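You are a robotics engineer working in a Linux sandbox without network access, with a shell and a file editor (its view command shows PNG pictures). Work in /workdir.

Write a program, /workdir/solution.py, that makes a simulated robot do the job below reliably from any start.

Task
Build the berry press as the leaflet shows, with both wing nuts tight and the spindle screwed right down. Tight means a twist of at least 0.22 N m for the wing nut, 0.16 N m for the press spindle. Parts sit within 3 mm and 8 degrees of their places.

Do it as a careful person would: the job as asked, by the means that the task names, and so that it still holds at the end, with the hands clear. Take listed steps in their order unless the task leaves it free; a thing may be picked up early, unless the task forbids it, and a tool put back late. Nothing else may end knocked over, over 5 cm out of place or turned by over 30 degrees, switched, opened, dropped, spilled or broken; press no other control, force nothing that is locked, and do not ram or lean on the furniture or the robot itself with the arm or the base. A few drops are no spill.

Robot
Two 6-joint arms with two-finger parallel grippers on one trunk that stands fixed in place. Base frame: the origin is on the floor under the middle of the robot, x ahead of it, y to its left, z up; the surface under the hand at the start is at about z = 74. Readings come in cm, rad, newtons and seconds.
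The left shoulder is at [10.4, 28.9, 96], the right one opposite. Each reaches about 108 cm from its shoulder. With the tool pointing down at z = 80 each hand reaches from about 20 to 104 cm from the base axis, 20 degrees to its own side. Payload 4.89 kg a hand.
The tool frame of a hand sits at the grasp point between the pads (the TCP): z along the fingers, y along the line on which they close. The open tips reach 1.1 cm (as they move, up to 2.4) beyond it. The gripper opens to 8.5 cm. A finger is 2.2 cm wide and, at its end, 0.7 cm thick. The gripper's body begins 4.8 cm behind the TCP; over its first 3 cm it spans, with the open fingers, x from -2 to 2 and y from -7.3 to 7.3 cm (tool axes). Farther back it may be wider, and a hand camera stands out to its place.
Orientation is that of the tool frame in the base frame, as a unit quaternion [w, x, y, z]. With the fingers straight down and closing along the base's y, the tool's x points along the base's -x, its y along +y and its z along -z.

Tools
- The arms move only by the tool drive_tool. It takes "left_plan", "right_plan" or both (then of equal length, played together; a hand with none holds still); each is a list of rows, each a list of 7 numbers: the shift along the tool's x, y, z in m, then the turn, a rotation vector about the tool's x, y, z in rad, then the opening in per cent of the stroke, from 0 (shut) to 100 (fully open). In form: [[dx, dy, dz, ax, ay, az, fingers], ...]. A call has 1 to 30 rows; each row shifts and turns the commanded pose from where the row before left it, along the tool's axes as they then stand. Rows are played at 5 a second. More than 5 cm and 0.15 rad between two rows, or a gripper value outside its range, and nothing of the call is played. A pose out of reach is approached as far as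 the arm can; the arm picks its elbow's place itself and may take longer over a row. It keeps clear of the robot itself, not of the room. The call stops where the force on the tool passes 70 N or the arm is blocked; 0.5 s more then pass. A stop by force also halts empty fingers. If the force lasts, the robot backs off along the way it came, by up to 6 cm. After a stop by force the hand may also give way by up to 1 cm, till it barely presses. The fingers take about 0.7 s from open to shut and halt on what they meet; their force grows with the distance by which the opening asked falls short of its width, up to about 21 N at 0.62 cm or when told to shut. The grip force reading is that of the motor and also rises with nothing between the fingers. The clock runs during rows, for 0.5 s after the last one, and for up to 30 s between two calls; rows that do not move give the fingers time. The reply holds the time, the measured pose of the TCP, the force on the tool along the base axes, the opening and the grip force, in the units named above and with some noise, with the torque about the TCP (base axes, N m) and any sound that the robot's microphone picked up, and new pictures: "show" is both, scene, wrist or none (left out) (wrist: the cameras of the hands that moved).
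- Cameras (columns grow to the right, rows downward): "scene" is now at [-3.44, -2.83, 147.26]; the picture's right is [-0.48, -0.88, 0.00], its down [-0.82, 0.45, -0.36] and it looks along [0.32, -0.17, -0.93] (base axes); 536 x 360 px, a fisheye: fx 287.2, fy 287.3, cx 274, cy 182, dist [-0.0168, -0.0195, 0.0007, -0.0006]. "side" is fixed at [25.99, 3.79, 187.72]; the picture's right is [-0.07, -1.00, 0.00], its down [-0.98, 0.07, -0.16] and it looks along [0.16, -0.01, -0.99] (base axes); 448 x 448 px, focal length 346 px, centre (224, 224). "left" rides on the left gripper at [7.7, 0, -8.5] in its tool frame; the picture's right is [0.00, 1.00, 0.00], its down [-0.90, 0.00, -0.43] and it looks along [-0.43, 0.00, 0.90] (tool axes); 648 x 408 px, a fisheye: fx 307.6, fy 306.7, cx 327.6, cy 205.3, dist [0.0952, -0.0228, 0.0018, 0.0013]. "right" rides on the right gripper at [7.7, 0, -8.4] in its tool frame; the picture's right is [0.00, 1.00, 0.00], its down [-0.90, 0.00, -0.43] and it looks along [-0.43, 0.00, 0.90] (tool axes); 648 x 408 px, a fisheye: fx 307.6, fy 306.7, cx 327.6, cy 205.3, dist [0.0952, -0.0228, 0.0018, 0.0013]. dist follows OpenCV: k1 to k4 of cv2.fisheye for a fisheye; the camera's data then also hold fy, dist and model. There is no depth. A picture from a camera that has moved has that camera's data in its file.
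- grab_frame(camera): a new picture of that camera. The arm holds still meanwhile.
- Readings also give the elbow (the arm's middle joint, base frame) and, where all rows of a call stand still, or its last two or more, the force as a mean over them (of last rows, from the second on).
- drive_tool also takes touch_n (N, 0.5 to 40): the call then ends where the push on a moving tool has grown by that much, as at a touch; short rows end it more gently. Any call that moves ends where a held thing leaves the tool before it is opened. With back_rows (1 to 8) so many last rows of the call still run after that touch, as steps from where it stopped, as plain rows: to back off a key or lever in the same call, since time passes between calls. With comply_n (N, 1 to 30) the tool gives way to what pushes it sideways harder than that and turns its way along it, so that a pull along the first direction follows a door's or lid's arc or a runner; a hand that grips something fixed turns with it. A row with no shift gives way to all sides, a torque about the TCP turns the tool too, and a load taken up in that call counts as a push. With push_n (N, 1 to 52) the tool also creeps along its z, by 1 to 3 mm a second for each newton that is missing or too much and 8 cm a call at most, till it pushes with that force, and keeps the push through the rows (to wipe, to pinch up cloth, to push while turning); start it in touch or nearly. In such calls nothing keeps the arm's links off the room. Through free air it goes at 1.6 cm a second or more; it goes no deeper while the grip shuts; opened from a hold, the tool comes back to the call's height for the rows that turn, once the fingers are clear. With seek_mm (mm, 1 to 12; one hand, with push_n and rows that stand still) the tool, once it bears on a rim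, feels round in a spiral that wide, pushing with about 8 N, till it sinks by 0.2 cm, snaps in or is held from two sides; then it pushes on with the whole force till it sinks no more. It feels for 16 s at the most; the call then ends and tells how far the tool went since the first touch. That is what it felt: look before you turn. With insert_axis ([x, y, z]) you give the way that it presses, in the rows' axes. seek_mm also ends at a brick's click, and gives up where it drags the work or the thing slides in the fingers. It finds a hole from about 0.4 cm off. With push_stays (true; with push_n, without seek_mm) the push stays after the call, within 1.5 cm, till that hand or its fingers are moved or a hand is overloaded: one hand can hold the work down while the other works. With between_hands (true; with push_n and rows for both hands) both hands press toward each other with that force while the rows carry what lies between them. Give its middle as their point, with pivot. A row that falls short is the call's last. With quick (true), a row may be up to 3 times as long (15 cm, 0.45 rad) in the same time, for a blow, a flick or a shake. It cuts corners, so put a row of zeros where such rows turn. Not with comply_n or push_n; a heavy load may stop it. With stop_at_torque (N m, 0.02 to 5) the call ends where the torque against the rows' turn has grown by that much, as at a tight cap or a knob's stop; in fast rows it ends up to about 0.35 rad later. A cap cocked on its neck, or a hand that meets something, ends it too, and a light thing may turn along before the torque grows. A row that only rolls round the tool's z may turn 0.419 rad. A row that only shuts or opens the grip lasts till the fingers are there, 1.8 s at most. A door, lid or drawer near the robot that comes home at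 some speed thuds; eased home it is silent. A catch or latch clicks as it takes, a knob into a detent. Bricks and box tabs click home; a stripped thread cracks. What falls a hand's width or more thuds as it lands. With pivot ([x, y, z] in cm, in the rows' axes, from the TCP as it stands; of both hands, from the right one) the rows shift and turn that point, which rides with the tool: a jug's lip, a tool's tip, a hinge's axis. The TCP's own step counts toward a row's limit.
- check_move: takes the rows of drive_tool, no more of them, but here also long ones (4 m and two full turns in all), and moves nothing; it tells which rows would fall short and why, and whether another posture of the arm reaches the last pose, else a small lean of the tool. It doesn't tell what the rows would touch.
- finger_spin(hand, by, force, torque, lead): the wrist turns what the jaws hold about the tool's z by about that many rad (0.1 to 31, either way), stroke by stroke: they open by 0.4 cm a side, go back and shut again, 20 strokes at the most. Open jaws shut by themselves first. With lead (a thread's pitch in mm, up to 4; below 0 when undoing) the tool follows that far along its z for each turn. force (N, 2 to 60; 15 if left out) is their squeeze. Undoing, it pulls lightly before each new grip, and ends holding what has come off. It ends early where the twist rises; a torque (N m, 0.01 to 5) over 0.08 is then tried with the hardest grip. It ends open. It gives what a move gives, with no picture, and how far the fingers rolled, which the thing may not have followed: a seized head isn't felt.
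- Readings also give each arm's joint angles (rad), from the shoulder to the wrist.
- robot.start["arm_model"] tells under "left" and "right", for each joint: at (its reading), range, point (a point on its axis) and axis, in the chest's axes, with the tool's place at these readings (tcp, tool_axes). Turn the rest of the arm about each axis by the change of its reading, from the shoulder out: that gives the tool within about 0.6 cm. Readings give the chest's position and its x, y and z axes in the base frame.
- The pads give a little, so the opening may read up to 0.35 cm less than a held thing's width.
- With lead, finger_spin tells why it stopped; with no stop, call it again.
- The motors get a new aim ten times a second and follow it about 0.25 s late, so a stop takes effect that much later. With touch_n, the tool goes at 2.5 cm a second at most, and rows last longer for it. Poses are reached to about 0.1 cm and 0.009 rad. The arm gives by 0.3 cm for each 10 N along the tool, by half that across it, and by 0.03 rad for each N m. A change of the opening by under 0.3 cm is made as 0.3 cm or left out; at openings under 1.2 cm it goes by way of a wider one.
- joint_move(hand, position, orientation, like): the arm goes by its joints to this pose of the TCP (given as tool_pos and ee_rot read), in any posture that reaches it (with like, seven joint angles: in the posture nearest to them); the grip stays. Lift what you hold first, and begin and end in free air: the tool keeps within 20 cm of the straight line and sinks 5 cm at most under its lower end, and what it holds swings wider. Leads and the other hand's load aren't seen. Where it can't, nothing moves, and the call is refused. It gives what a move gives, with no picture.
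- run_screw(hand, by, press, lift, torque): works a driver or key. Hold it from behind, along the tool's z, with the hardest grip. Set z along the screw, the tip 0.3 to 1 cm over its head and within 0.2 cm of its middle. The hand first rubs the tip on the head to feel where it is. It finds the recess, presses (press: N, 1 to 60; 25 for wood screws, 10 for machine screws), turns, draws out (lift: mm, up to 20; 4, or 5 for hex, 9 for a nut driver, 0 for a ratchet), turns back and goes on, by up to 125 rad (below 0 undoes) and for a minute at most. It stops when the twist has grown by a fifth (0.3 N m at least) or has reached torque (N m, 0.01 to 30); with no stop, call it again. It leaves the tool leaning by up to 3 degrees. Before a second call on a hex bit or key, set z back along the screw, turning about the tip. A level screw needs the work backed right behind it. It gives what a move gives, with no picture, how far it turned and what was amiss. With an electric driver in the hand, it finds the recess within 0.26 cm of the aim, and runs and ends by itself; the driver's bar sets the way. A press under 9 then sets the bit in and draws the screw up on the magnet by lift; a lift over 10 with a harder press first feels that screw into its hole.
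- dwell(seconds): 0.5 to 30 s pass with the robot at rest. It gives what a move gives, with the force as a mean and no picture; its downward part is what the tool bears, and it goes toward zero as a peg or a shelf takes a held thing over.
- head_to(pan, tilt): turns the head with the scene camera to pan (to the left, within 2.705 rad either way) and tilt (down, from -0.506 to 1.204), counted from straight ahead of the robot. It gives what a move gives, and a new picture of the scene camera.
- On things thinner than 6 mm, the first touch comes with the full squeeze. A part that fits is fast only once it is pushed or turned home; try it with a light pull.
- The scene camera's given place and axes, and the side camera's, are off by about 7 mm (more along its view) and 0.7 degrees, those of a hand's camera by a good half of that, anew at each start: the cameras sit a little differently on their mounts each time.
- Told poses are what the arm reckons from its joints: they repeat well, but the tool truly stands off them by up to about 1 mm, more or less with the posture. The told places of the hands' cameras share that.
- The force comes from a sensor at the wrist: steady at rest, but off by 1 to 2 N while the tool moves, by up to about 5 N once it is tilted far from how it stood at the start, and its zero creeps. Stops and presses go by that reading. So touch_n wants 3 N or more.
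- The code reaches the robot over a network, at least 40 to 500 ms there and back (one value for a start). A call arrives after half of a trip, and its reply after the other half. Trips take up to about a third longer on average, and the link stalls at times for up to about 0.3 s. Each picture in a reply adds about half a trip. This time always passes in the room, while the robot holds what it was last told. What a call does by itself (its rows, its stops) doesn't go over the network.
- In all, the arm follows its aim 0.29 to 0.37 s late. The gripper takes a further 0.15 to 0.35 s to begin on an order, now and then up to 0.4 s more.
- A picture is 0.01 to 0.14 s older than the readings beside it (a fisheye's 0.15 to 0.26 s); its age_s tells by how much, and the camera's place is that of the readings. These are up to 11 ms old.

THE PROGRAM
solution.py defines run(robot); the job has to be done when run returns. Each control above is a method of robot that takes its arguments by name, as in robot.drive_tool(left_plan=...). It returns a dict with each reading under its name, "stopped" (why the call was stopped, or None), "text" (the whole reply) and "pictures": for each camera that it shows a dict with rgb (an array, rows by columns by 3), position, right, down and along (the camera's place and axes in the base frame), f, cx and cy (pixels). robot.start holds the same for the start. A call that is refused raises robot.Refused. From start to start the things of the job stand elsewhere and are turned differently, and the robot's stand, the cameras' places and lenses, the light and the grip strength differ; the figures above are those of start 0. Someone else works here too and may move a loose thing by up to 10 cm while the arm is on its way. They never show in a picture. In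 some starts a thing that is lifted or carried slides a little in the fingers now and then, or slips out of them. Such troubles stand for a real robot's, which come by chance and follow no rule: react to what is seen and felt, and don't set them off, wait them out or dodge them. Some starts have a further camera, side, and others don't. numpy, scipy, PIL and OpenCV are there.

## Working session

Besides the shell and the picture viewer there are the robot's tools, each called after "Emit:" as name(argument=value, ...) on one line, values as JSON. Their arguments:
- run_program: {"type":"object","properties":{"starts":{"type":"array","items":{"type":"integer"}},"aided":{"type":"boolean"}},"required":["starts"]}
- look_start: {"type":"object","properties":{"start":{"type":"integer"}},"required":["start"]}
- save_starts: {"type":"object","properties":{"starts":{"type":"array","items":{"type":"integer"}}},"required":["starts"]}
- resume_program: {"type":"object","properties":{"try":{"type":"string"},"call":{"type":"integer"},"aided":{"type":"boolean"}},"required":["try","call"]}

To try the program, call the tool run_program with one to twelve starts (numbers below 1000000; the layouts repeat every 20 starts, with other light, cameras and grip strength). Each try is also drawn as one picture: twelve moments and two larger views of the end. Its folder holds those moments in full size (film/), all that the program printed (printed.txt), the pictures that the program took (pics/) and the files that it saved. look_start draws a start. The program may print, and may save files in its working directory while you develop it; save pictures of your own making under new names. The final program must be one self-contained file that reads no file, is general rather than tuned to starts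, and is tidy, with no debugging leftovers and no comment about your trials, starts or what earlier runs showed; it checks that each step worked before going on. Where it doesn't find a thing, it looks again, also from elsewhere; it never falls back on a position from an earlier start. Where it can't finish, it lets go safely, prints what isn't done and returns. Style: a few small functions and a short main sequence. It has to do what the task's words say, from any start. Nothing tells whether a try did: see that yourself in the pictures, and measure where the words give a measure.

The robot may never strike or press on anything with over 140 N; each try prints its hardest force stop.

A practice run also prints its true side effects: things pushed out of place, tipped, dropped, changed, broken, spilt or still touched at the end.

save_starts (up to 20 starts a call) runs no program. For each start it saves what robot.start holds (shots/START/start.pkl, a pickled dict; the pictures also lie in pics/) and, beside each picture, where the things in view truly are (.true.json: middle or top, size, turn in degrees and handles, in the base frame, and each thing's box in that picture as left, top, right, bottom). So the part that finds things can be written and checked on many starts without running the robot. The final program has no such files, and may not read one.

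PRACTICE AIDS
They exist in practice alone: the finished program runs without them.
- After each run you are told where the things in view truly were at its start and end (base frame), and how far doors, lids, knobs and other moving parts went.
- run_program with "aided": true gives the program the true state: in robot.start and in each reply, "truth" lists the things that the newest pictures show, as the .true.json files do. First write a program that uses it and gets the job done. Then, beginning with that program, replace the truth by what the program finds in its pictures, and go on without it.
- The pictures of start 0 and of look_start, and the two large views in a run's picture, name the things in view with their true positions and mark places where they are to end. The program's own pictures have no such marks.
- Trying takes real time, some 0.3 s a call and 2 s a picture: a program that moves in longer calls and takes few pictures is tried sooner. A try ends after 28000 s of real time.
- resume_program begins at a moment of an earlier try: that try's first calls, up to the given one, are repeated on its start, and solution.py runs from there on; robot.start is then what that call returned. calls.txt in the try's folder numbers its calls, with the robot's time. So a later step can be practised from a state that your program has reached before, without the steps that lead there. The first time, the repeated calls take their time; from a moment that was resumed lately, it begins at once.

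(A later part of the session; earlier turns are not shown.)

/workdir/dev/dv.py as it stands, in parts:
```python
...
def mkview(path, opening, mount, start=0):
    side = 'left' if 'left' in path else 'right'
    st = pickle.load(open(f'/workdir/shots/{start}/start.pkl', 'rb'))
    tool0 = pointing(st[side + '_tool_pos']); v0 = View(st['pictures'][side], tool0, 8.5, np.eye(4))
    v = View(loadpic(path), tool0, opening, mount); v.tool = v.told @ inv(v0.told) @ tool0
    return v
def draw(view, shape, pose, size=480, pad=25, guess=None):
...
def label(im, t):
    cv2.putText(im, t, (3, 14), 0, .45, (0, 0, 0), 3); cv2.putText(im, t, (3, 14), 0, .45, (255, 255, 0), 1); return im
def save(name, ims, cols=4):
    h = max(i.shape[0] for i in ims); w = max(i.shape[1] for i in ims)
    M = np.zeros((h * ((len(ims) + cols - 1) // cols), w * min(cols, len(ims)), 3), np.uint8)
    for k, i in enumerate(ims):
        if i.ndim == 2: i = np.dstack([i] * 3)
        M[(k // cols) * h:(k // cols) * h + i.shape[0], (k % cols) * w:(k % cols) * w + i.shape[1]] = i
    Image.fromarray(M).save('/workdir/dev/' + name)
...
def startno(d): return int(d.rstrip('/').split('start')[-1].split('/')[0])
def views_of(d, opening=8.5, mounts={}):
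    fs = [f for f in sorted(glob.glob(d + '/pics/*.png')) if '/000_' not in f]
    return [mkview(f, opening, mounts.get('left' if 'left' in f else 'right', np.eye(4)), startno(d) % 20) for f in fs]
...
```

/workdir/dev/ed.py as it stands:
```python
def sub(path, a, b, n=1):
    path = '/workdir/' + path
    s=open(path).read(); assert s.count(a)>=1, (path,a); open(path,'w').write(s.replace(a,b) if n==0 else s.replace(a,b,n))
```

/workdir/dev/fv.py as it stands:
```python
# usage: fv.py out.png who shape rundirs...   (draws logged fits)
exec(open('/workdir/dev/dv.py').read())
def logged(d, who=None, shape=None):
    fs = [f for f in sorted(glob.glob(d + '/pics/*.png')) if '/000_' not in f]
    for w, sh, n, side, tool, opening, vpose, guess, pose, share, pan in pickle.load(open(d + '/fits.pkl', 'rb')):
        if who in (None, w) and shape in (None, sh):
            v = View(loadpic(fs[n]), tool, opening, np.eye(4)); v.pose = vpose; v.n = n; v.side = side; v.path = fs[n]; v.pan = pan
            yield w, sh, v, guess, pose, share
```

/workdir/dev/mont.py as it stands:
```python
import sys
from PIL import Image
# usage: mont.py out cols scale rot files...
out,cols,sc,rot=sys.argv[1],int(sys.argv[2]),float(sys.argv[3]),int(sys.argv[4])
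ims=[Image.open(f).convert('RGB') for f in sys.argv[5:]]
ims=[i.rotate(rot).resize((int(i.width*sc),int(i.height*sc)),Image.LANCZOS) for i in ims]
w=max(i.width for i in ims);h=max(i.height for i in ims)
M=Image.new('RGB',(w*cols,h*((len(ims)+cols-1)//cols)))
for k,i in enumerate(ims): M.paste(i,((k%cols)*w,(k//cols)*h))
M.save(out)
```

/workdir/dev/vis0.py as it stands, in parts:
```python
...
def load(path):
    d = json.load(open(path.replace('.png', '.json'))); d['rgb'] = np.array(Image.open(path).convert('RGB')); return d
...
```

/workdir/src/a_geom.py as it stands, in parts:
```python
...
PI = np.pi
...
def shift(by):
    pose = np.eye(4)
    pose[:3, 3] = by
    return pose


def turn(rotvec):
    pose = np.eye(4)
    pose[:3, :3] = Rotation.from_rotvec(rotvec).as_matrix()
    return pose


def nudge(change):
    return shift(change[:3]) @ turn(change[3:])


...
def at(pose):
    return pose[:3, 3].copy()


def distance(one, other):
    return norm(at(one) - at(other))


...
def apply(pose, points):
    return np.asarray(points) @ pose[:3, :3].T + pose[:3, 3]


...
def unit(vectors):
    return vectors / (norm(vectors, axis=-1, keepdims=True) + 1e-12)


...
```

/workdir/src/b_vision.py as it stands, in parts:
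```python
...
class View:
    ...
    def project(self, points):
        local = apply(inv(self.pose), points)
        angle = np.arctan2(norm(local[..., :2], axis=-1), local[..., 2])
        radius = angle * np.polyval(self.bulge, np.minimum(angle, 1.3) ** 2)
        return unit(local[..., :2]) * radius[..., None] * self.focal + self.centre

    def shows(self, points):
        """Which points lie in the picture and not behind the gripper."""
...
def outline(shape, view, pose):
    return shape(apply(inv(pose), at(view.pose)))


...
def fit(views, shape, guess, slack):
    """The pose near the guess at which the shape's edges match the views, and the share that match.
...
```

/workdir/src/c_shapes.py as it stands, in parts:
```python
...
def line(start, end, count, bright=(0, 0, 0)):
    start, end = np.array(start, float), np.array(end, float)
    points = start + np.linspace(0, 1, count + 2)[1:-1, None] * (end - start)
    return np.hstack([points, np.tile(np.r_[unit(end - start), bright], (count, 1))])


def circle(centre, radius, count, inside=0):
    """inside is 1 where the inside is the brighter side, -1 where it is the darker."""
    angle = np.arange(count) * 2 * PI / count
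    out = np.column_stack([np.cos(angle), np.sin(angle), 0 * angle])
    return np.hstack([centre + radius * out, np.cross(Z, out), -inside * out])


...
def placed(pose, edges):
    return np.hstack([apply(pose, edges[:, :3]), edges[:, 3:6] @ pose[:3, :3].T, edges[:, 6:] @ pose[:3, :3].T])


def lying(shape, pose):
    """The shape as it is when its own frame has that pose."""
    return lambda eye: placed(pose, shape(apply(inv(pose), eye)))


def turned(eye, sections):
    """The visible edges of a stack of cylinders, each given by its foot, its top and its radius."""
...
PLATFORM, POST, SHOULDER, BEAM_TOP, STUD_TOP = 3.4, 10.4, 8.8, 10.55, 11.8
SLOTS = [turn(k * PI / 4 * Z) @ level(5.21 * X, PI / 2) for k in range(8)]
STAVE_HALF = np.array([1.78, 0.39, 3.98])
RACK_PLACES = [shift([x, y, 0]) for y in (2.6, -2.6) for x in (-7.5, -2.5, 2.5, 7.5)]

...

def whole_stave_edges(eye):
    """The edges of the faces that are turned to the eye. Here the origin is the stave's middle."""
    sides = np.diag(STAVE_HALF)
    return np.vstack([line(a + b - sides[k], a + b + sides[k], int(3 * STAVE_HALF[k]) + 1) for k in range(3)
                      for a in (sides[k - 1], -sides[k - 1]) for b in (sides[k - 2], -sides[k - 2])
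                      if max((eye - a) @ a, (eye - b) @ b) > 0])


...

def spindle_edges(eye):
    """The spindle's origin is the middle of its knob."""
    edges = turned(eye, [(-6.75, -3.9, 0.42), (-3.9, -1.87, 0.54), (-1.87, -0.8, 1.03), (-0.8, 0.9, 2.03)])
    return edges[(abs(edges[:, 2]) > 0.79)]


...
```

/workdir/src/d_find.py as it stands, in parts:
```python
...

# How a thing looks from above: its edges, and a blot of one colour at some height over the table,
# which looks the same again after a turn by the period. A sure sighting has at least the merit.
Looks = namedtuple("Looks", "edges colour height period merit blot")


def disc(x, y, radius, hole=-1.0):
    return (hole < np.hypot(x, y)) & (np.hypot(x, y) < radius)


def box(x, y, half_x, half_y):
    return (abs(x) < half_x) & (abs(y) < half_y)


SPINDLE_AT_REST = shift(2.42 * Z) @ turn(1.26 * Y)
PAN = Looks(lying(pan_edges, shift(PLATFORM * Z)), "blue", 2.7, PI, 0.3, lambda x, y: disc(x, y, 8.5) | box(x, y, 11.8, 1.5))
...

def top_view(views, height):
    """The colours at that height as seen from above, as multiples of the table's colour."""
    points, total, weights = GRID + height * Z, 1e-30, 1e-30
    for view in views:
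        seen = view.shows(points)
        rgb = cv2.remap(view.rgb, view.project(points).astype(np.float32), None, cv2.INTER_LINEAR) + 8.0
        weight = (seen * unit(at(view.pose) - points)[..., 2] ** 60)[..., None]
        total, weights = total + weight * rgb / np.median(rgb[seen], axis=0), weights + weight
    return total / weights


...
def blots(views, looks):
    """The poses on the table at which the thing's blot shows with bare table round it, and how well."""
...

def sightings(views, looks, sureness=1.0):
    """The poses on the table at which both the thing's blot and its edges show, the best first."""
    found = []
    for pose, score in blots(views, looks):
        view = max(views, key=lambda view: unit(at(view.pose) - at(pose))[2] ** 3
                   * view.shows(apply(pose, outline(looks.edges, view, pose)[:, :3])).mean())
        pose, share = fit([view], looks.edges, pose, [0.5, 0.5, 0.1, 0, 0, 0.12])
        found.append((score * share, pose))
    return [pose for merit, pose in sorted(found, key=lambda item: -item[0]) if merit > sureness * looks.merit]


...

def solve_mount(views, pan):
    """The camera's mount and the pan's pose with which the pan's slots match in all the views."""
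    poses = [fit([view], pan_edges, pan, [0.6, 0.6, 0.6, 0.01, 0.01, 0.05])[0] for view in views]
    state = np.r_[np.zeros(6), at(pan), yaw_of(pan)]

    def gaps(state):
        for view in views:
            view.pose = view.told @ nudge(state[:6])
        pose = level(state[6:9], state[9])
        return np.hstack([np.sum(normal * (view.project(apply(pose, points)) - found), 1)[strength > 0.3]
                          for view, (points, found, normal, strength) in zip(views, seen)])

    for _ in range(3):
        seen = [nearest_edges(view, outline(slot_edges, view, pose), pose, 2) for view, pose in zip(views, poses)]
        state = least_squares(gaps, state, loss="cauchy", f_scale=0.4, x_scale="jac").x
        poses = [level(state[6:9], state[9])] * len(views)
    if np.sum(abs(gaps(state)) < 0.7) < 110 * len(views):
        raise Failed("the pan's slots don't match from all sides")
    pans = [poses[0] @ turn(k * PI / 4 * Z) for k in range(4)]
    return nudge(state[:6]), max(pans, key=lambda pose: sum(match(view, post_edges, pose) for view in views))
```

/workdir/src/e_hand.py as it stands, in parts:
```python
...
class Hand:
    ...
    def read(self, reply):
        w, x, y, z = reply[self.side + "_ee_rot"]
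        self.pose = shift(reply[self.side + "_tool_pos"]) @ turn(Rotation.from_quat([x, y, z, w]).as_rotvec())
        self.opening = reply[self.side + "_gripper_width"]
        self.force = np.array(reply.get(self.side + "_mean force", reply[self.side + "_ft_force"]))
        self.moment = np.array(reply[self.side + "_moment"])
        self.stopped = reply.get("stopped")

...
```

Emit:
resume_program(try="019_start53", call=276, aided=true)

```text
start 53: the program ran to its end; ended at 717 s after 86 calls; force stops 0; side effects: none; picture: runs/023_start53/film.png
truly, at the start (base frame, cm): press pan middle [56.7, -7.6, 81.6], turned -5.0 degrees; pressing plate middle [37.1, 9.7, 76.8], turned 104.0 degrees; oak stave middle [59.5, 28.0, 78.6], turned -115.0 degrees; oak stave middle [57.4, 23.4, 78.6], turned -115.0 degrees; oak stave middle [55.3, 18.9, 78.6], turned -115.0 degrees; oak stave middle [53.2, 14.4, 78.6], turned -115.0 degrees; oak stave middle [64.2, 25.8, 78.6], turned -115.0 degrees; oak stave middle [62.1, 21.3, 78.6], turned -115.0 degrees; oak stave middle [60.0, 16.7, 78.6], turned -115.0 degrees; oak stave middle [57.9, 12.2, 78.6], turned -115.0 degrees; steel hoop middle [50.2, -30.3, 74.9], turned -178.0 degrees; press beam middle [36.4, -9.9, 75.1], turned 71.0 degrees; wing nut middle [37.8, -35.8, 75.1], turned 40.0 degrees; wing nut middle [41.1, -46.1, 75.1], turned 145.0 degrees; press spindle middle [52.9, -48.0, 75.8], turned 144.0 degrees; stave rack middle [58.7, 20.1, 75.2], turned -115.0 degrees
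truly, at the end (base frame, cm): press pan middle [56.7, -7.6, 81.6], turned -5.0 degrees; pressing plate middle [56.7, -6.3, 80.2], turned 99.0 degrees; oak stave middle [56.3, -11.5, 79.4], turned 175.0 degrees; oak stave middle [52.8, -9.7, 79.4], turned 130.0 degrees; oak stave middle [61.9, -6.8, 79.4], turned 85.0 degrees; oak stave middle [51.6, -6.0, 79.4], turned 85.0 degrees; oak stave middle [53.4, -2.4, 79.4], turned -140.0 degrees; oak stave middle [57.2, -1.2, 79.4], turned 176.0 degrees; oak stave middle [60.8, -3.0, 79.4], turned 130.0 degrees; oak stave middle [60.2, -10.3, 79.4], turned -140.0 degrees; steel hoop middle [56.7, -6.3, 82.8], turned 178.0 degrees; press beam middle [56.8, -6.4, 87.3], turned -5.0 degrees; wing nut middle [37.8, -35.8, 75.1], turned 40.0 degrees; wing nut middle [46.4, -5.5, 89.1], turned 24.0 degrees; press spindle middle [52.9, -48.0, 75.8], turned 144.0 degrees; stave rack middle [58.7, 20.1, 75.2], turned -115.0 degrees
```

```bash
cd /workdir && sed "s/'//g; s/, /,/g" runs/023_start53/log.txt | awk '$2>665' | cut -c1-160 | head -40
```

```text
30 667.4 [46.36,-5.56,90.89] [-0.01,-0.02,0.03] [-0.1,0.3,0.3] 2.59 0.7 1.595 {pan: ([56.7,-7.6,81.6],-5.0,0),nut: ([46.4,-5.5,89.1],160.0,0)} 
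1 669.2 [46.36,-5.56,90.89] [0.02,-0.03,-0.02] [-0.1,0.1,0.4] 5.8 0.2 1.604 {pan: ([56.7,-7.6,81.6],-5.0,0),nut: ([46.4,-5.5,89.1],159.0,0)} 
9 672.0 [46.37,-5.55,90.9] [0.0,0.0,0.01] [0.0,0.1,0.3] 5.8 0.0 -1.698 {pan: ([56.7,-7.6,81.6],-5.0,0),nut: ([46.4,-5.5,89.1],159.0,0)} 
1 673.2 [46.37,-5.56,90.9] [0.01,-0.01,0.02] [0.0,-0.1,0.5] 5.8 0.0 -1.693 {pan: ([56.7,-7.6,81.6],-5.0,0),nut: ([46.4,-5.5,89.1],159.0,0)} 
1 675.0 [46.37,-5.56,90.9] [0.03,0.01,0.02] [0.1,-0.2,0.3] 2.59 0.0 -1.693 {pan: ([56.7,-7.6,81.6],-5.0,0),nut: ([46.4,-5.5,89.1],159.0,0)} 
30 680.4 [46.38,-5.55,90.91] [0.07,0.02,0.01] [0.1,-0.4,0.3] 2.59 0.0 0.604 {pan: ([56.7,-7.6,81.6],-5.0,0),nut: ([46.4,-5.5,89.1],32.0,0)} stopped in row 23 (r
1 681.8 [46.37,-5.55,90.91] [-0.06,0.03,0.01] [0.2,0.4,0.2] 2.59 0.0 0.354 {pan: ([56.7,-7.6,81.6],-5.0,0),nut: ([46.4,-5.5,89.1],32.0,0)} 
1 683.4 [46.37,-5.56,90.91] [-0.11,0.02,0.02] [0.0,-0.1,0.5] 1.8 31.5 0.356 {pan: ([56.7,-7.6,81.6],-5.0,0),nut: ([46.4,-5.5,89.1],32.0,0)} 
1 684.6 [46.37,-5.56,90.91] [0.07,-0.02,0.3] [-0.2,-0.8,0.8] 1.8 31.7 0.372 {pan: ([56.7,-7.6,81.6],-5.0,0),nut: ([46.4,-5.5,89.1],32.0,0)} 
2 686.1 [46.37,-5.56,90.91] [0.07,-0.06,0.22] [0.3,0.1,0.6] 1.8 31.9 0.375 {pan: ([56.7,-7.6,81.6],-5.0,0),nut: ([46.4,-5.5,89.1],31.0,0)} 
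1 687.4 [46.37,-5.56,90.91] [0.02,0.02,0.31] [-0.1,-0.3,1.1] 1.8 32.1 0.393 {pan: ([56.7,-7.6,81.6],-5.0,0),nut: ([46.4,-5.5,89.1],31.0,0)} 
2 688.8 [46.37,-5.56,90.91] [-0.02,0.12,0.17] [-0.4,-0.5,1.8] 1.8 32.2 0.398 {pan: ([56.7,-7.6,81.6],-5.0,0),nut: ([46.4,-5.5,89.1],31.0,0)} 
1 690.0 [46.37,-5.56,90.91] [-0.05,0.04,0.37] [0.3,0.1,0.6] 1.8 31.8 0.422 {pan: ([56.7,-7.6,81.6],-5.0,0),nut: ([46.4,-5.5,89.1],30.0,0)} 
2 691.4 [46.37,-5.56,90.91] [-0.02,0.08,0.21] [0.5,0.2,0.8] 1.8 32.3 0.426 {pan: ([56.7,-7.6,81.6],-5.0,0),nut: ([46.4,-5.5,89.1],30.0,0)} 
1 692.7 [46.37,-5.56,90.91] [-0.1,0.0,0.37] [0.2,0.2,0.4] 1.8 31.9 0.443 {pan: ([56.7,-7.6,81.6],-5.0,0),nut: ([46.4,-5.5,89.1],29.0,0)} 
2 694.1 [46.37,-5.56,90.91] [-0.13,-0.01,0.25] [0.3,0.8,0.8] 1.8 32.0 0.449 {pan: ([56.7,-7.6,81.6],-5.0,0),nut: ([46.4,-5.5,89.1],29.0,0)} 
1 695.3 [46.37,-5.56,90.91] [0.01,-0.01,0.33] [0.3,0.0,0.1] 1.8 32.0 0.469 {pan: ([56.7,-7.6,81.6],-5.0,0),nut: ([46.4,-5.5,89.1],29.0,0)} 
2 696.7 [46.37,-5.56,90.91] [0.07,-0.11,0.21] [0.4,0.4,0.5] 1.8 31.2 0.473 {pan: ([56.7,-7.6,81.6],-5.0,0),nut: ([46.4,-5.5,89.1],29.0,0)} 
1 698.0 [46.37,-5.56,90.91] [0.06,-0.03,0.34] [-0.1,-0.4,0.4] 1.84 31.9 0.499 {pan: ([56.7,-7.6,81.6],-5.0,0),nut: ([46.4,-5.5,89.1],29.0,0)} 
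2 699.4 [46.37,-5.56,90.91] [0.14,-0.1,0.21] [-0.2,-0.3,0.2] 1.84 31.3 0.503 {pan: ([56.7,-7.6,81.6],-5.0,0),nut: ([46.4,-5.5,89.1],29.0,0)} 
1 700.7 [46.37,-5.56,90.91] [0.08,-0.03,0.33] [-0.2,-0.6,0.2] 1.84 31.8 0.52 {pan: ([56.7,-7.6,81.6],-5.0,0),nut: ([46.4,-5.5,89.1],28.0,0)} 
2 702.1 [46.37,-5.56,90.91] [0.09,-0.01,0.21] [-1.2,-1.0,1.3] 1.84 31.5 0.524 {pan: ([56.7,-7.6,81.6],-5.0,0),nut: ([46.4,-5.5,89.1],28.0,0)} 
1 703.4 [46.37,-5.56,90.91] [-0.03,-0.01,0.44] [-0.2,-0.2,0.3] 1.84 32.3 0.541 {pan: ([56.7,-7.6,81.6],-5.0,0),nut: ([46.4,-5.5,89.1],28.0,0)} 
2 704.8 [46.36,-5.56,90.91] [-0.12,0.13,0.24] [0.3,-0.1,0.4] 1.84 32.1 0.548 {pan: ([56.7,-7.6,81.6],-5.0,0),nut: ([46.4,-5.5,89.1],27.0,0)} 
1 706.0 [46.36,-5.56,90.91] [0.05,-0.03,0.45] [-0.5,-0.6,0.5] 1.84 32.0 0.564 {pan: ([56.7,-7.6,81.6],-5.0,0),nut: ([46.4,-5.5,89.1],27.0,0)} 
2 707.4 [46.37,-5.56,90.91] [-0.04,0.04,0.25] [-0.1,0.0,0.3] 1.84 31.3 0.571 {pan: ([56.7,-7.6,81.6],-5.0,0),nut: ([46.4,-5.5,89.1],26.0,0)} 
1 708.6 [46.37,-5.56,90.91] [0.0,-0.1,0.48] [0.1,0.0,0.5] 1.84 31.7 0.592 {pan: ([56.7,-7.6,81.6],-5.0,0),nut: ([46.4,-5.5,89.1],25.0,0)} 
2 710.0 [46.37,-5.56,90.91] [-0.1,0.08,0.26] [-1.1,-0.5,2.3] 1.84 32.2 0.597 {pan: ([56.7,-7.6,81.6],-5.0,0),nut: ([46.4,-5.5,89.1],25.0,0)} 
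1 711.2 [46.37,-5.56,90.91] [0.05,-0.11,0.54] [-0.5,-0.5,0.2] 1.84 32.3 0.613 {pan: ([56.7,-7.6,81.6],-5.0,0),nut: ([46.4,-5.5,89.1],24.0,0)} 
2 712.7 [46.37,-5.56,90.91] [0.0,-0.03,0.32] [-1.3,-1.1,1.8] 1.84 31.6 0.62 {pan: ([56.7,-7.6,81.6],-5.0,0),nut: ([46.4,-5.5,89.1],24.0,0)} 
1 714.8 [46.37,-5.56,90.91] [0.01,-0.06,0.0] [-0.5,-0.1,0.5] 5.76 0.0 0.63 {pan: ([56.7,-7.6,81.6],-5.0,0),nut: ([46.4,-5.5,89.1],24.0,0)} 
3 716.4 [46.38,-5.59,95.92] [0.03,-0.03,-0.02] [-0.2,0.0,0.4] 5.76 0.0 0.63 {pan: ([56.7,-7.6,81.6],-5.0,0),nut: ([46.4,-5.5,89.1],24.0,0)} 
```

```bash
cd /workdir && grep -n "SPINDLE v\|spindle\|stopped" runs/022_start61/log.txt | tail -28 | cut -c1-180; p=runs/022_start61/pics; ls $p/*.png | tail -14
```

```text
235:1485.4    #707 ['stopped in row 1 (right hand): the held thing left the tool; the commanded pose is now the measured one']
236:1487.0    #708 ['stopped in row 2 (right hand): the held thing left the tool; the commanded pose is now the measured one']
237:1488.4    #709 ['stopped in row 1 (right hand): the held thing left the tool; the commanded pose is now the measured one']
238:1490.8    #710 ['stopped in row 2 (right hand): the held thing left the tool; the commanded pose is now the measured one']
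239:1492.3    #711 ['stopped in row 1 (right hand): the held thing left the tool; the commanded pose is now the measured one']
240:1495.5    #713 ['stopped in row 1 (right hand): the held thing left the tool; the commanded pose is now the measured one']
241:1498.0    #714 ['stopped in row 2 (right hand): the held thing left the tool; the commanded pose is now the measured one']
242:1500.0    #715 ['stopped in row 1 (right hand): the held thing left the tool; the commanded pose is now the measured one']
243:1501.4    #716 ['stopped in row 2 (right hand): the held thing left the tool; the commanded pose is now the measured one']
244:1502.9    #717 ['stopped in row 1 (right hand): the held thing left the tool; the commanded pose is now the measured one']
245:1505.6    #719 ['stopped in row 1 (right hand): the held thing left the tool; the commanded pose is now the measured one']
253:1524.3 sightings #731 SPINDLE v147 [[44.0, -51.6, -150.9]]
254:1524.3 choose_grasp FAILED there is no room to grip the spindle #731
257:1545.9 sightings #741 SPINDLE v151 [[44.1, -51.6, -149.9]]
259:1555.1 sightings #745 SPINDLE v152 [[44.0, -51.6, -150.6]]
260:1555.1 choose_grasp FAILED there is no room to grip the spindle #745
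263:1576.1 sightings #755 SPINDLE v156 [[44.1, -51.7, -149.3]]
265:1585.1 sightings #759 SPINDLE v157 [[44.0, -51.6, -150.6]]
266:1585.1 choose_grasp FAILED there is no room to grip the spindle #759
269:1606.4 sightings #769 SPINDLE v161 [[44.0, -51.7, -149.4]]
271:1615.2 sightings #773 SPINDLE v162 [[44.0, -51.6, -151.2]]
273:1625.5 pick FAILED the spindle is no longer where it was #777
276:1649.2 sightings #787 SPINDLE v167 [[44.0, -51.7, -149.2]]
278:1658.6 sightings #791 SPINDLE v168 [[44.0, -51.6, -150.8]]
280:1668.4 pick FAILED the spindle is no longer where it was #795
283:1691.3 sightings #805 SPINDLE v173 [[44.1, -51.6, -150.3]]
285:1700.5 sightings #809 SPINDLE v174 [[44.0, -51.6, -150.1]]
286:1700.5 choose_grasp FAILED there is no room to grip the spindle #809
runs/022_start61/pics/833_right.png
runs/022_start61/pics/837_right.png
runs/022_start61/pics/840_right.png
runs/022_start61/pics/844_left.png
runs/022_start61/pics/846_left.png
runs/022_start61/pics/849_right.png
runs/022_start61/pics/851_right.png
runs/022_start61/pics/855_right.png
runs/022_start61/pics/858_right.png
runs/022_start61/pics/863_left.png
runs/022_start61/pics/865_left.png
runs/022_start61/pics/868_right.png
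runs/022_start61/pics/870_right.png
runs/022_start61/pics/874_right.png
```

```bash
cd /workdir && sed -n '271,280p' runs/022_start61/log.txt | cut -c1-200; p=runs/022_start61/pics; python dev/mont.py dev/o.png 2 1.4 180 $p/837_right.png $p/840_right.png $p/858_right.png $p/870_right.png
```

```text
1615.2 sightings #773 SPINDLE v162 [[44.0, -51.6, -151.2]]
1623.3   fit pick <lambda> v163 [ 0.05  0.01 -0.01  0.    0.    1.2 ] 0.55 [ 43.92 -51.6   73.92] 
1625.5 pick FAILED the spindle is no longer where it was #777
1649.2 sightings #787 PAN v167 []
1649.2 sightings #787 RACK v167 [[53.6, 20.1, 110.0], [15.5, -67.3, 90.2]]
1649.2 sightings #787 SPINDLE v167 [[44.0, -51.7, -149.2]]
1649.2 sightings #787 BLOCK v167 []
1658.6 sightings #791 SPINDLE v168 [[44.0, -51.6, -150.8]]
1666.3   fit pick <lambda> v169 [ 0.06 -0.02 -0.02  0.    0.    0.89] 0.57 [ 43.9 -51.6  73.9] 
1668.4 pick FAILED the spindle is no longer where it was #795
```

View /workdir/dev/o.png

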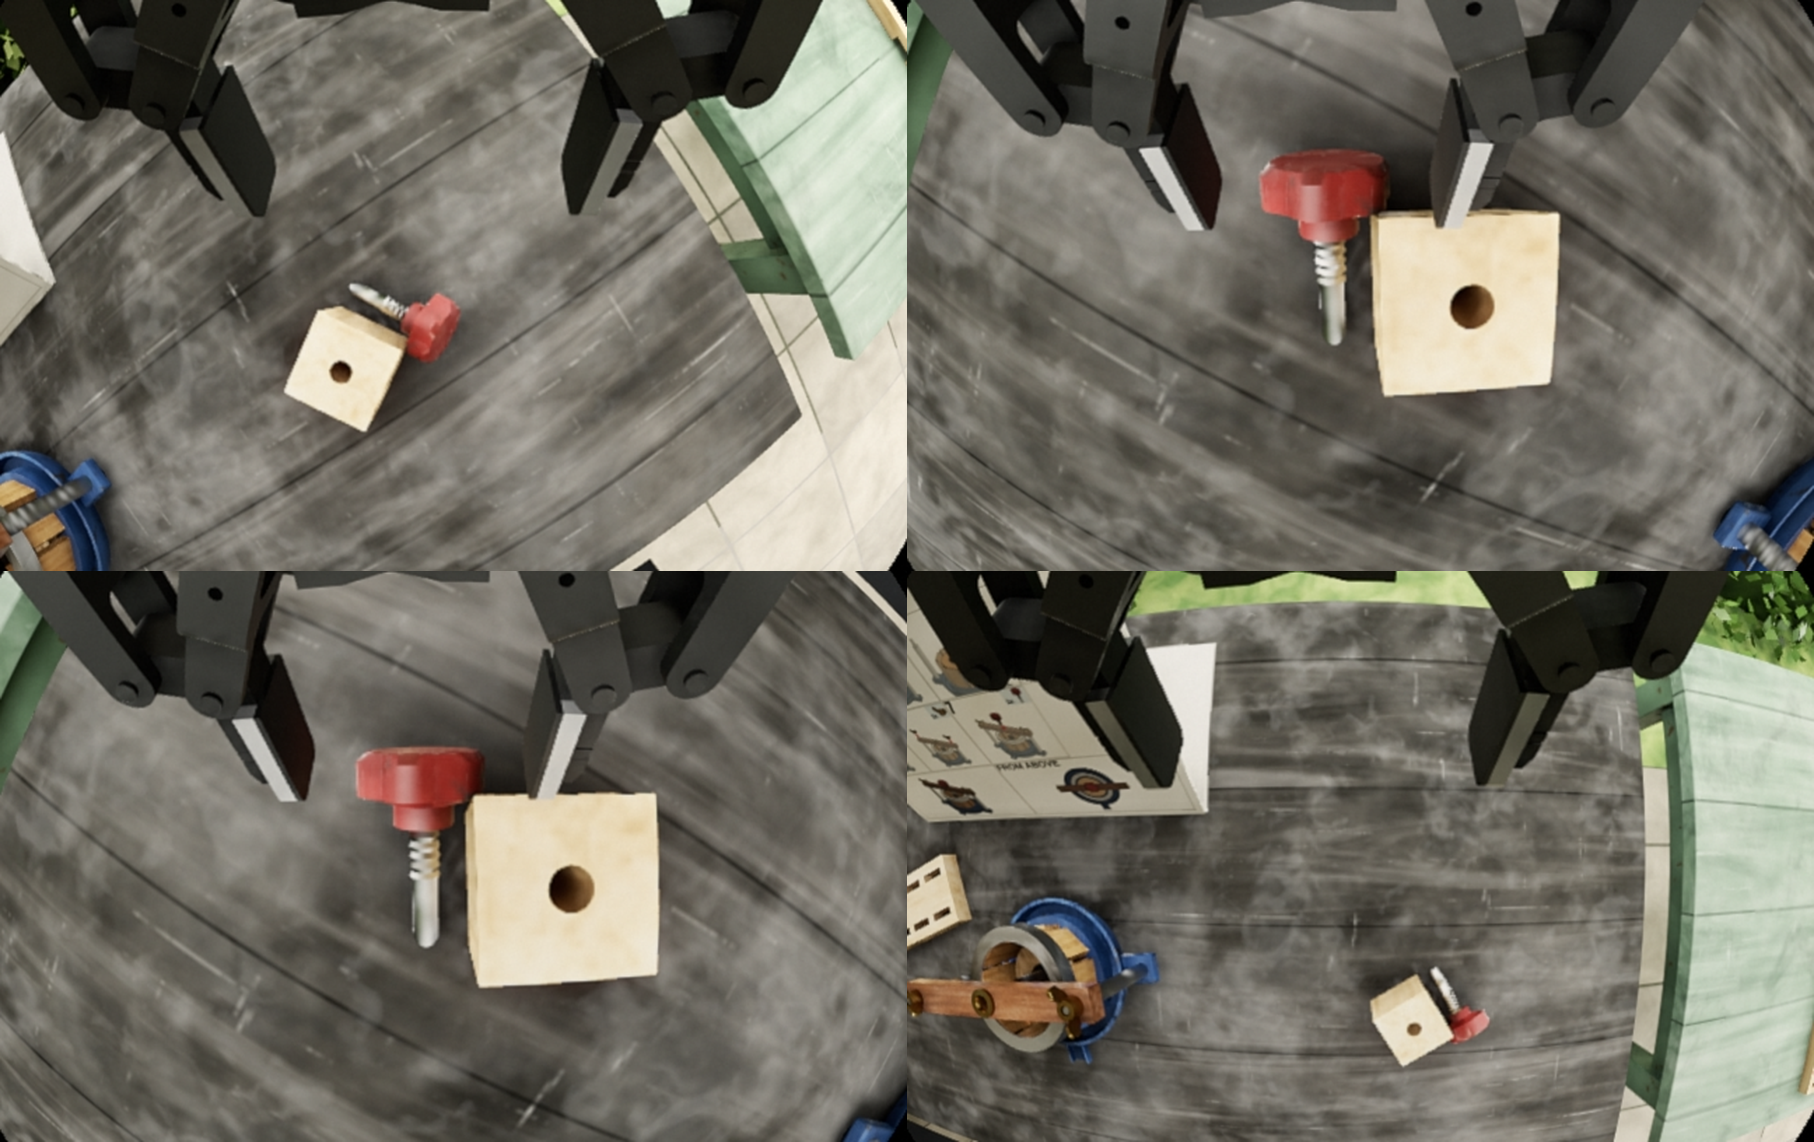

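```bash
cd /workdir && cat > dev/t13.py <<'E'
exec(open('/workdir/dev/dv.py').read())
import re
def mounts_of(d):
    ms=[np.array(re.search(r'\[(.*?)\]',l)[1].split(),float) for l in open(d+'/log.txt') if 'solve_mount' in l]
    return {s:nudge(np.r_[m[:3],np.radians(m[3:])]) for s,m in zip(('right','left'),ms)}
CASES=[('022_start62',(25.7,-25.9)),('022_start63',(40.5,-33.1)),('022_start66',(48.1,-26)),('022_start73',(37.6,-39.4)),('019_start53',(37.8,-35.4)),('022_start68',(24.1,-6.8)),('022_start69',(29.1,1.1))]
def last_views(d,n):
    d='runs/'+d; m=mounts_of(d); fs=[f for f in sorted(glob.glob(d + '/pics/*.png'),key=lambda f:int(f.split('/')[-1].split('_')[0]))][-n:]
    return [mkview(f,8.5,m['left' if 'left' in f else 'right'],startno(d)%20) for f in fs]
if __name__=='__main__':
  ims=[]
  for d,p in CASES:
    P=np.r_[p,74.9]; V=[v for v in last_views(d,16) if v.shows(P[None])[0]]
    V=sorted(V,key=lambda v:norm(at(v.pose)-P))
    for v in V[:2]:
        c=v.project(P[None])[0]; r=307*4/norm(at(v.pose)-P); s=130/r
        im=cv2.warpAffine((255*(v.rgb/255)**.7).astype(np.uint8),np.array([[-s,0,130+s*c[0]],[0,-s,130+s*c[1]]]),(260,260),flags=cv2.INTER_CUBIC)
        ims.append(label(im,d[-2:]+' %s'%(at(v.pose)-P).round(0)))
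  save('o.png',ims[::2]+ims[1::2],7)
E
python dev/t13.py; grep -h "T nut" runs/022_start63/log.txt | cut -c90-200 | tail -9
```

```text
.06  76.16] T nut [43.0, -32.0, 77.1] 138.0 0
.06  76.12] T nut [43.0, -32.0, 77.1] 138.0 1
.    76.14] T nut [43.0, -32.0, 77.1] 138.0 1
.03  76.36] T nut [43.0, -32.1, 77.2] 138.0 2
.08  76.12] T nut [43.0, -32.1, 77.1] 138.0 2
.06  75.72] T nut [42.9, -32.1, 76.8] 141.0 0
```

View /workdir/dev/o.png

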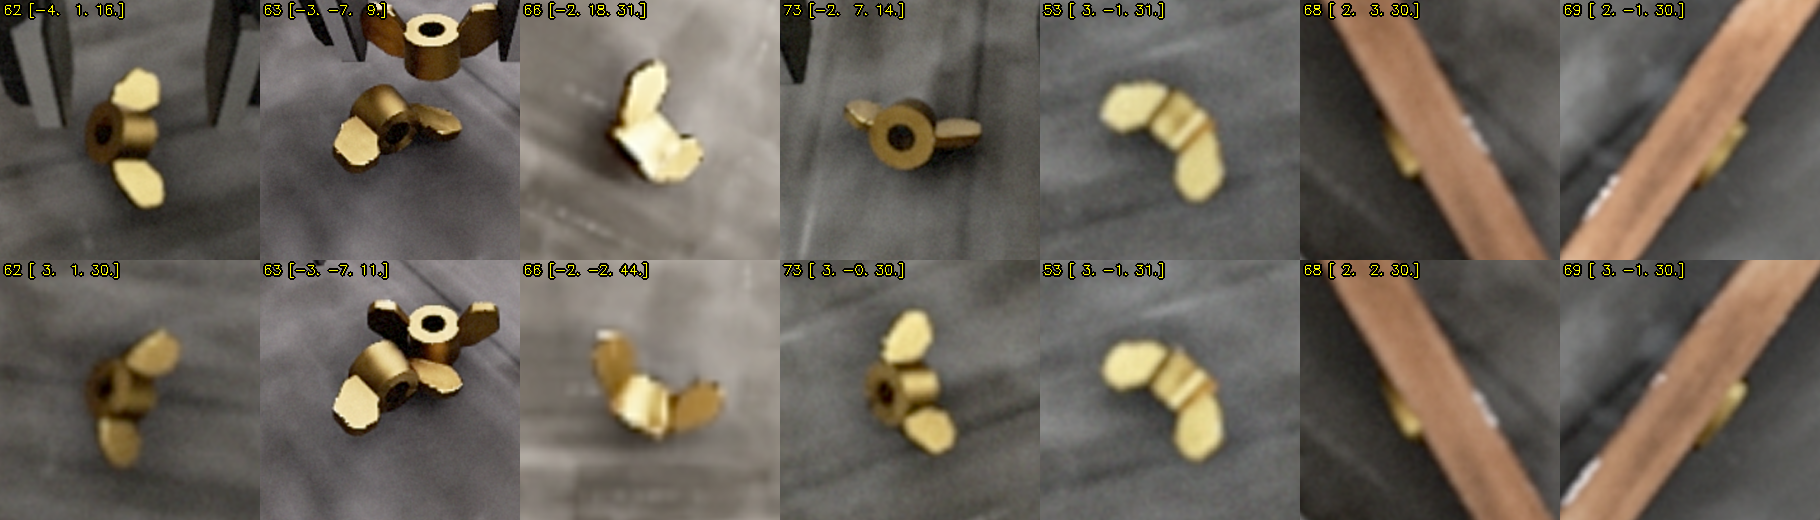

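```bash
cd /workdir && cat > dev/t14.py <<'E'
exec(open('/workdir/dev/fv.py').read())
ims=[]
for d,n in (('runs/019_start53',82),('runs/019_start53',84)):
  for w,sh,v,guess,pose,share in logged(d,'insert','nut_edges'):
    if v.n!=n: continue
    side=np.sign(apply(inv(pose),at(v.pose))[1])
    x,z=np.meshgrid(np.arange(-2.6,2.6,.01),np.arange(2.8,-.6,-.01))
    im=cv2.remap(v.rgb,v.project(apply(pose,np.dstack([x,0*x+.19*side,z]))).astype(np.float32),None,cv2.INTER_CUBIC)
    for a in np.arange(-2.5,2.6,.5):
        for b in np.arange(0,2.6,.5): cv2.circle(im,(int((a+2.6)*100),int((2.8-b)*100)),2,(0,255,255),-1)
    ims.append(im)
save('o.png',ims,2)
E
python dev/t14.py
```

```text
(no output)
```

View /workdir/dev/o.png

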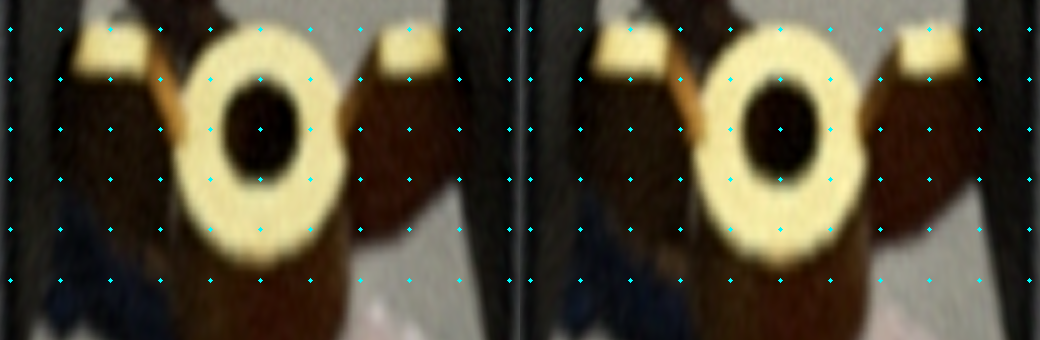

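```bash
cd /workdir && cp -r src /tmp/src_before_lies && python - <<'E'
exec(open('dev/ed.py').read())
sub('src/c_shapes.py','''def spindle_edges(eye):''','''def nut_side_edges(eye):
    wing = np.array([[0.95, 0, 0.33], [1.5, 0, 0.5], [2.2, 0, 1.35], [1.9, 0, 2.1], [1.2, 0, 2.1], [0.87, 0, 1.3]])
    wing = np.vstack([line(start, end, 3) for start, end in zip(wing, wing[1:])])
    return np.vstack([turned(eye, [(0, 1.26, 0.9)]), wing, placed(turn(PI * Z), wing)])


def spindle_edges(eye):''')
sub('src/c_shapes.py','''    """The edges of the faces that are turned to the eye. Here the origin is the stave's middle."""
    sides = np.diag(STAVE_HALF)
    return np.vstack([line(a + b - sides[k], a + b + sides[k], int(3 * STAVE_HALF[k]) + 1) for k in range(3)
                      for a in (sides[k - 1], -sides[k - 1]) for b in (sides[k - 2], -sides[k - 2])
                      if max((eye - a) @ a, (eye - b) @ b) > 0])
''','''    """The edges of all faces of a stave that are turned to the eye."""
    middle, sides = -2.7 * Z, np.diag([1.78, 0.39, 3.98])
    return np.vstack([line(middle + a + b - side, middle + a + b + side, int(3 * side[k]) + 1)
                      for k, side in enumerate(sides)
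                      for a in (sides[k - 1], -sides[k - 1]) for b in (sides[k - 2], -sides[k - 2])
                      if ((eye - middle - a) @ a > 0) != ((eye - middle - b) @ b > 0)])
''')
sub('src/c_shapes.py','''def whole_stave_edges(eye):
    """The edges of all faces of a stave that are turned to the eye."""''','''def stave_outline(eye):''')
sub('src/c_shapes.py','''STAVE_HALF = np.array([1.78, 0.39, 3.98])
''','')
s=open('src/c_shapes.py').read().rstrip()+'\n'; open('src/c_shapes.py','w').write(s)

s=open('src/d_find.py').read()
a=s.index('# How a thing looks'); b=s.index('def disc')
s=s[:a]+'''# How a thing looks from above: its edges, and a blot of one colour at some height over the table,
# which looks the same again after a turn by the period. A sure sighting has at least the merit.
Looks = namedtuple("Looks", "name edges colour height period merit blot")


'''+s[b:]
a=s.index('SPINDLE_AT_REST ='); b=s.index('def top_view')
s=s[:a]+'''def tipped(position, tilt):
    """The pose of a part that has tipped over about its x axis, with its top toward -x."""
    return shift(position) @ turn(-tilt * Y) @ turn(PI / 2 * Z)


SPINDLE_LYING, SPINDLE_STANDING = shift(2.42 * Z) @ turn(1.26 * Y), shift(7.5 * Z)
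NUT_TIPPED = {1.57: tipped([1.6, 0, 0.93], 1.57), 2.1: tipped([1.38, 0, 1.38], 2.1)}
STAVE_FALLEN = [tipped([-2.7, 0, support + 0.39], PI / 2) for support in (0, 2.35)]

PAN = Looks("pan", lying(pan_edges, shift(PLATFORM * Z)), "blue", 2.7, PI, 0.3,
            lambda x, y: disc(x, y, 8.5) | box(x, y, 11.8, 1.5))
RACK = Looks("rack", rack_edges, "any", 2.4, PI, 0.35, lambda x, y: box(x, y, 10.4, 4.4))
BLOCK = Looks("block", block_edges, "any", 5.6, PI / 2, 0.4, lambda x, y: box(x, y, 2.8, 2.8))
PLATE = Looks("plate", plate_edges, "pale", 1.3, 0.1, 0.4, lambda x, y: disc(x, y, 4.4, 1.8))
HOOP = Looks("hoop", hoop_edges, "pale", 1.8, 0.1, 0.3, lambda x, y: disc(x, y, 6.4, 4.9))
BEAM = Looks("beam", beam_edges, "wood", 1.7, PI, 0.35, lambda x, y: box(x, y, 12, 1.5))
NUT = Looks("wing nut", nut_edges, "brass", 1.3, PI, 0.4, lambda x, y: disc(x, y, 0.95) | box(x, y, 2.2, 0.3))
SPINDLE = Looks("spindle", lying(spindle_edges, SPINDLE_LYING), "red", 2.4, 2 * PI, 0.15,
                lambda x, y: box(x, y, 1.2, 2.3) | box(x + 1.2, y, 0.9, 1.1))
SPINDLE_IN_BLOCK = Looks("spindle", lying(spindle_edges, SPINDLE_STANDING), "red", 8.2, 0.1, 0.2,
                         lambda x, y: disc(x, y, 2.2))
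TIPPED_NUTS = [Looks("wing nut", lying(nut_side_edges, rest), "brass", 1.0, 2 * PI, 0.4,
                     lambda x, y: box(x - 1, y, 0.8, 0.9) | disc(x - 0.2, abs(y) - 1.55, 0.75))
               for rest in NUT_TIPPED.values()]
FALLEN_STAVES = [Looks("stave", lying(stave_outline, rest), "oak", rest[2, 3], PI, 0.6,
                       lambda x, y: box(x, y, 4, 1.8)) for rest in STAVE_FALLEN]
ALL_LOOKS = [PAN, RACK, BLOCK, PLATE, HOOP, BEAM, NUT, SPINDLE, SPINDLE_IN_BLOCK, *TIPPED_NUTS, *FALLEN_STAVES]


'''+s[b:]
a=s.index('def sightings'); b=s.index('def solve_mount')
s=s[:a]+'''def sightings(views, name, sureness=1.0):
    """How and where the thing shows on the table, by both its blot and its edges; the best first."""
    found = []
    for looks in filter(lambda looks: looks.name == name, ALL_LOOKS):
        for pose, score in blots(views, looks):
            view = max(views, key=lambda view: unit(at(view.pose) - at(pose))[2] ** 3
                       * view.shows(apply(pose, outline(looks.edges, view, pose)[:, :3])).mean())
            pose, share = fit([view], looks.edges, pose, [0.5, 0.5, 0.1, 0, 0, 0.12])
            found.append((score * share / looks.merit, looks, pose))
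    found.sort(key=lambda item: -item[0])
    return [(looks, pose) for k, (merit, looks, pose) in enumerate(found)
            if merit > sureness and all(distance(pose, better) > 2.5 for *_, better in found[:k])]


'''+s[b:]
open('src/d_find.py','w').write(s)
E
cat > dev/t15.py <<'E'
__name__='x'
exec(open('/workdir/dev/t13.py').read())
__name__='__main__'
def raw(views,name):
    out=[]
    for k,looks in enumerate(ALL_LOOKS):
        if looks.name!=name: continue
        for pose,score in blots(views,looks):
            view = max(views, key=lambda view: unit(at(view.pose) - at(pose))[2] ** 3 * view.shows(apply(pose, outline(looks.edges, view, pose)[:, :3])).mean())
            pose,share=fit([view],looks.edges,pose,[0.5, 0.5, 0.1, 0, 0, 0.12]); out.append((score*share,score,share,k,pose,view))
    return sorted(out,key=lambda o:-o[0])
def fmt(o): return 'L%d %.2f=%.2f*%.2f@%.0f,%.0f'%(o[3],*o[:3],*at(o[4])[:2])
def job(c):
    d,p=c; P=np.r_[p,74.9]; V=[v for v in last_views(d,16) if v.shows(P[None])[0] and at(v.pose)[2]>100]
    v=min(V,key=lambda v:norm(at(v.pose)-P)); R=raw([v],'wing nut'); print(d,[fmt(o) for o in R[:5]])
    return [label(draw(v,ALL_LOOKS[o[3]].edges,o[4],200,10),fmt(o)[:18]) for o in R[:3]]
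def job2(s):
    d=f'runs/018_start{s}'; left,rack,pan,mounts=pickle.load(open(d+'/fallen.pkl','rb'))
    V=views_of(d,mounts=mounts); ims=[]
    for vs in (V[-9:-5],V[-4:-3]):
        R=raw(vs,'stave'); print(s,left[0]['centre'],left[0]['tilt'],[fmt(o) for o in R[:4]]); o=R[0]
        ims.append(label(draw(o[5],ALL_LOOKS[o[3]].edges,o[4],200,20),str(s)+fmt(o)[:18]))
    return ims
if sys.argv[0].endswith('t15.py'):
  from multiprocessing import Pool
  save('o.png',sum(Pool(2).map(job,CASES[:5]),[])+sum(Pool(2).map(job2,(11,12,14,15,16,17,18,19)),[]),8)
E
time python dev/t15.py
```

```text
Traceback (most recent call last):
  File "/workdir/dev/t15.py", line 2, in <module>
    exec(open('/workdir/dev/t13.py').read())
    ~~~~^^^^^^^^^^^^^^^^^^^^^^^^^^^^^^^^^^^^
  File "<string>", line 1, in <module>
  File "<string>", line 4, in <module>
  File "solution", line 630, in <module>
NameError: name 'SPINDLE_AT_REST' is not defined

real	0m0.459s
user	0m0.593s
sys	0m0.044s
```

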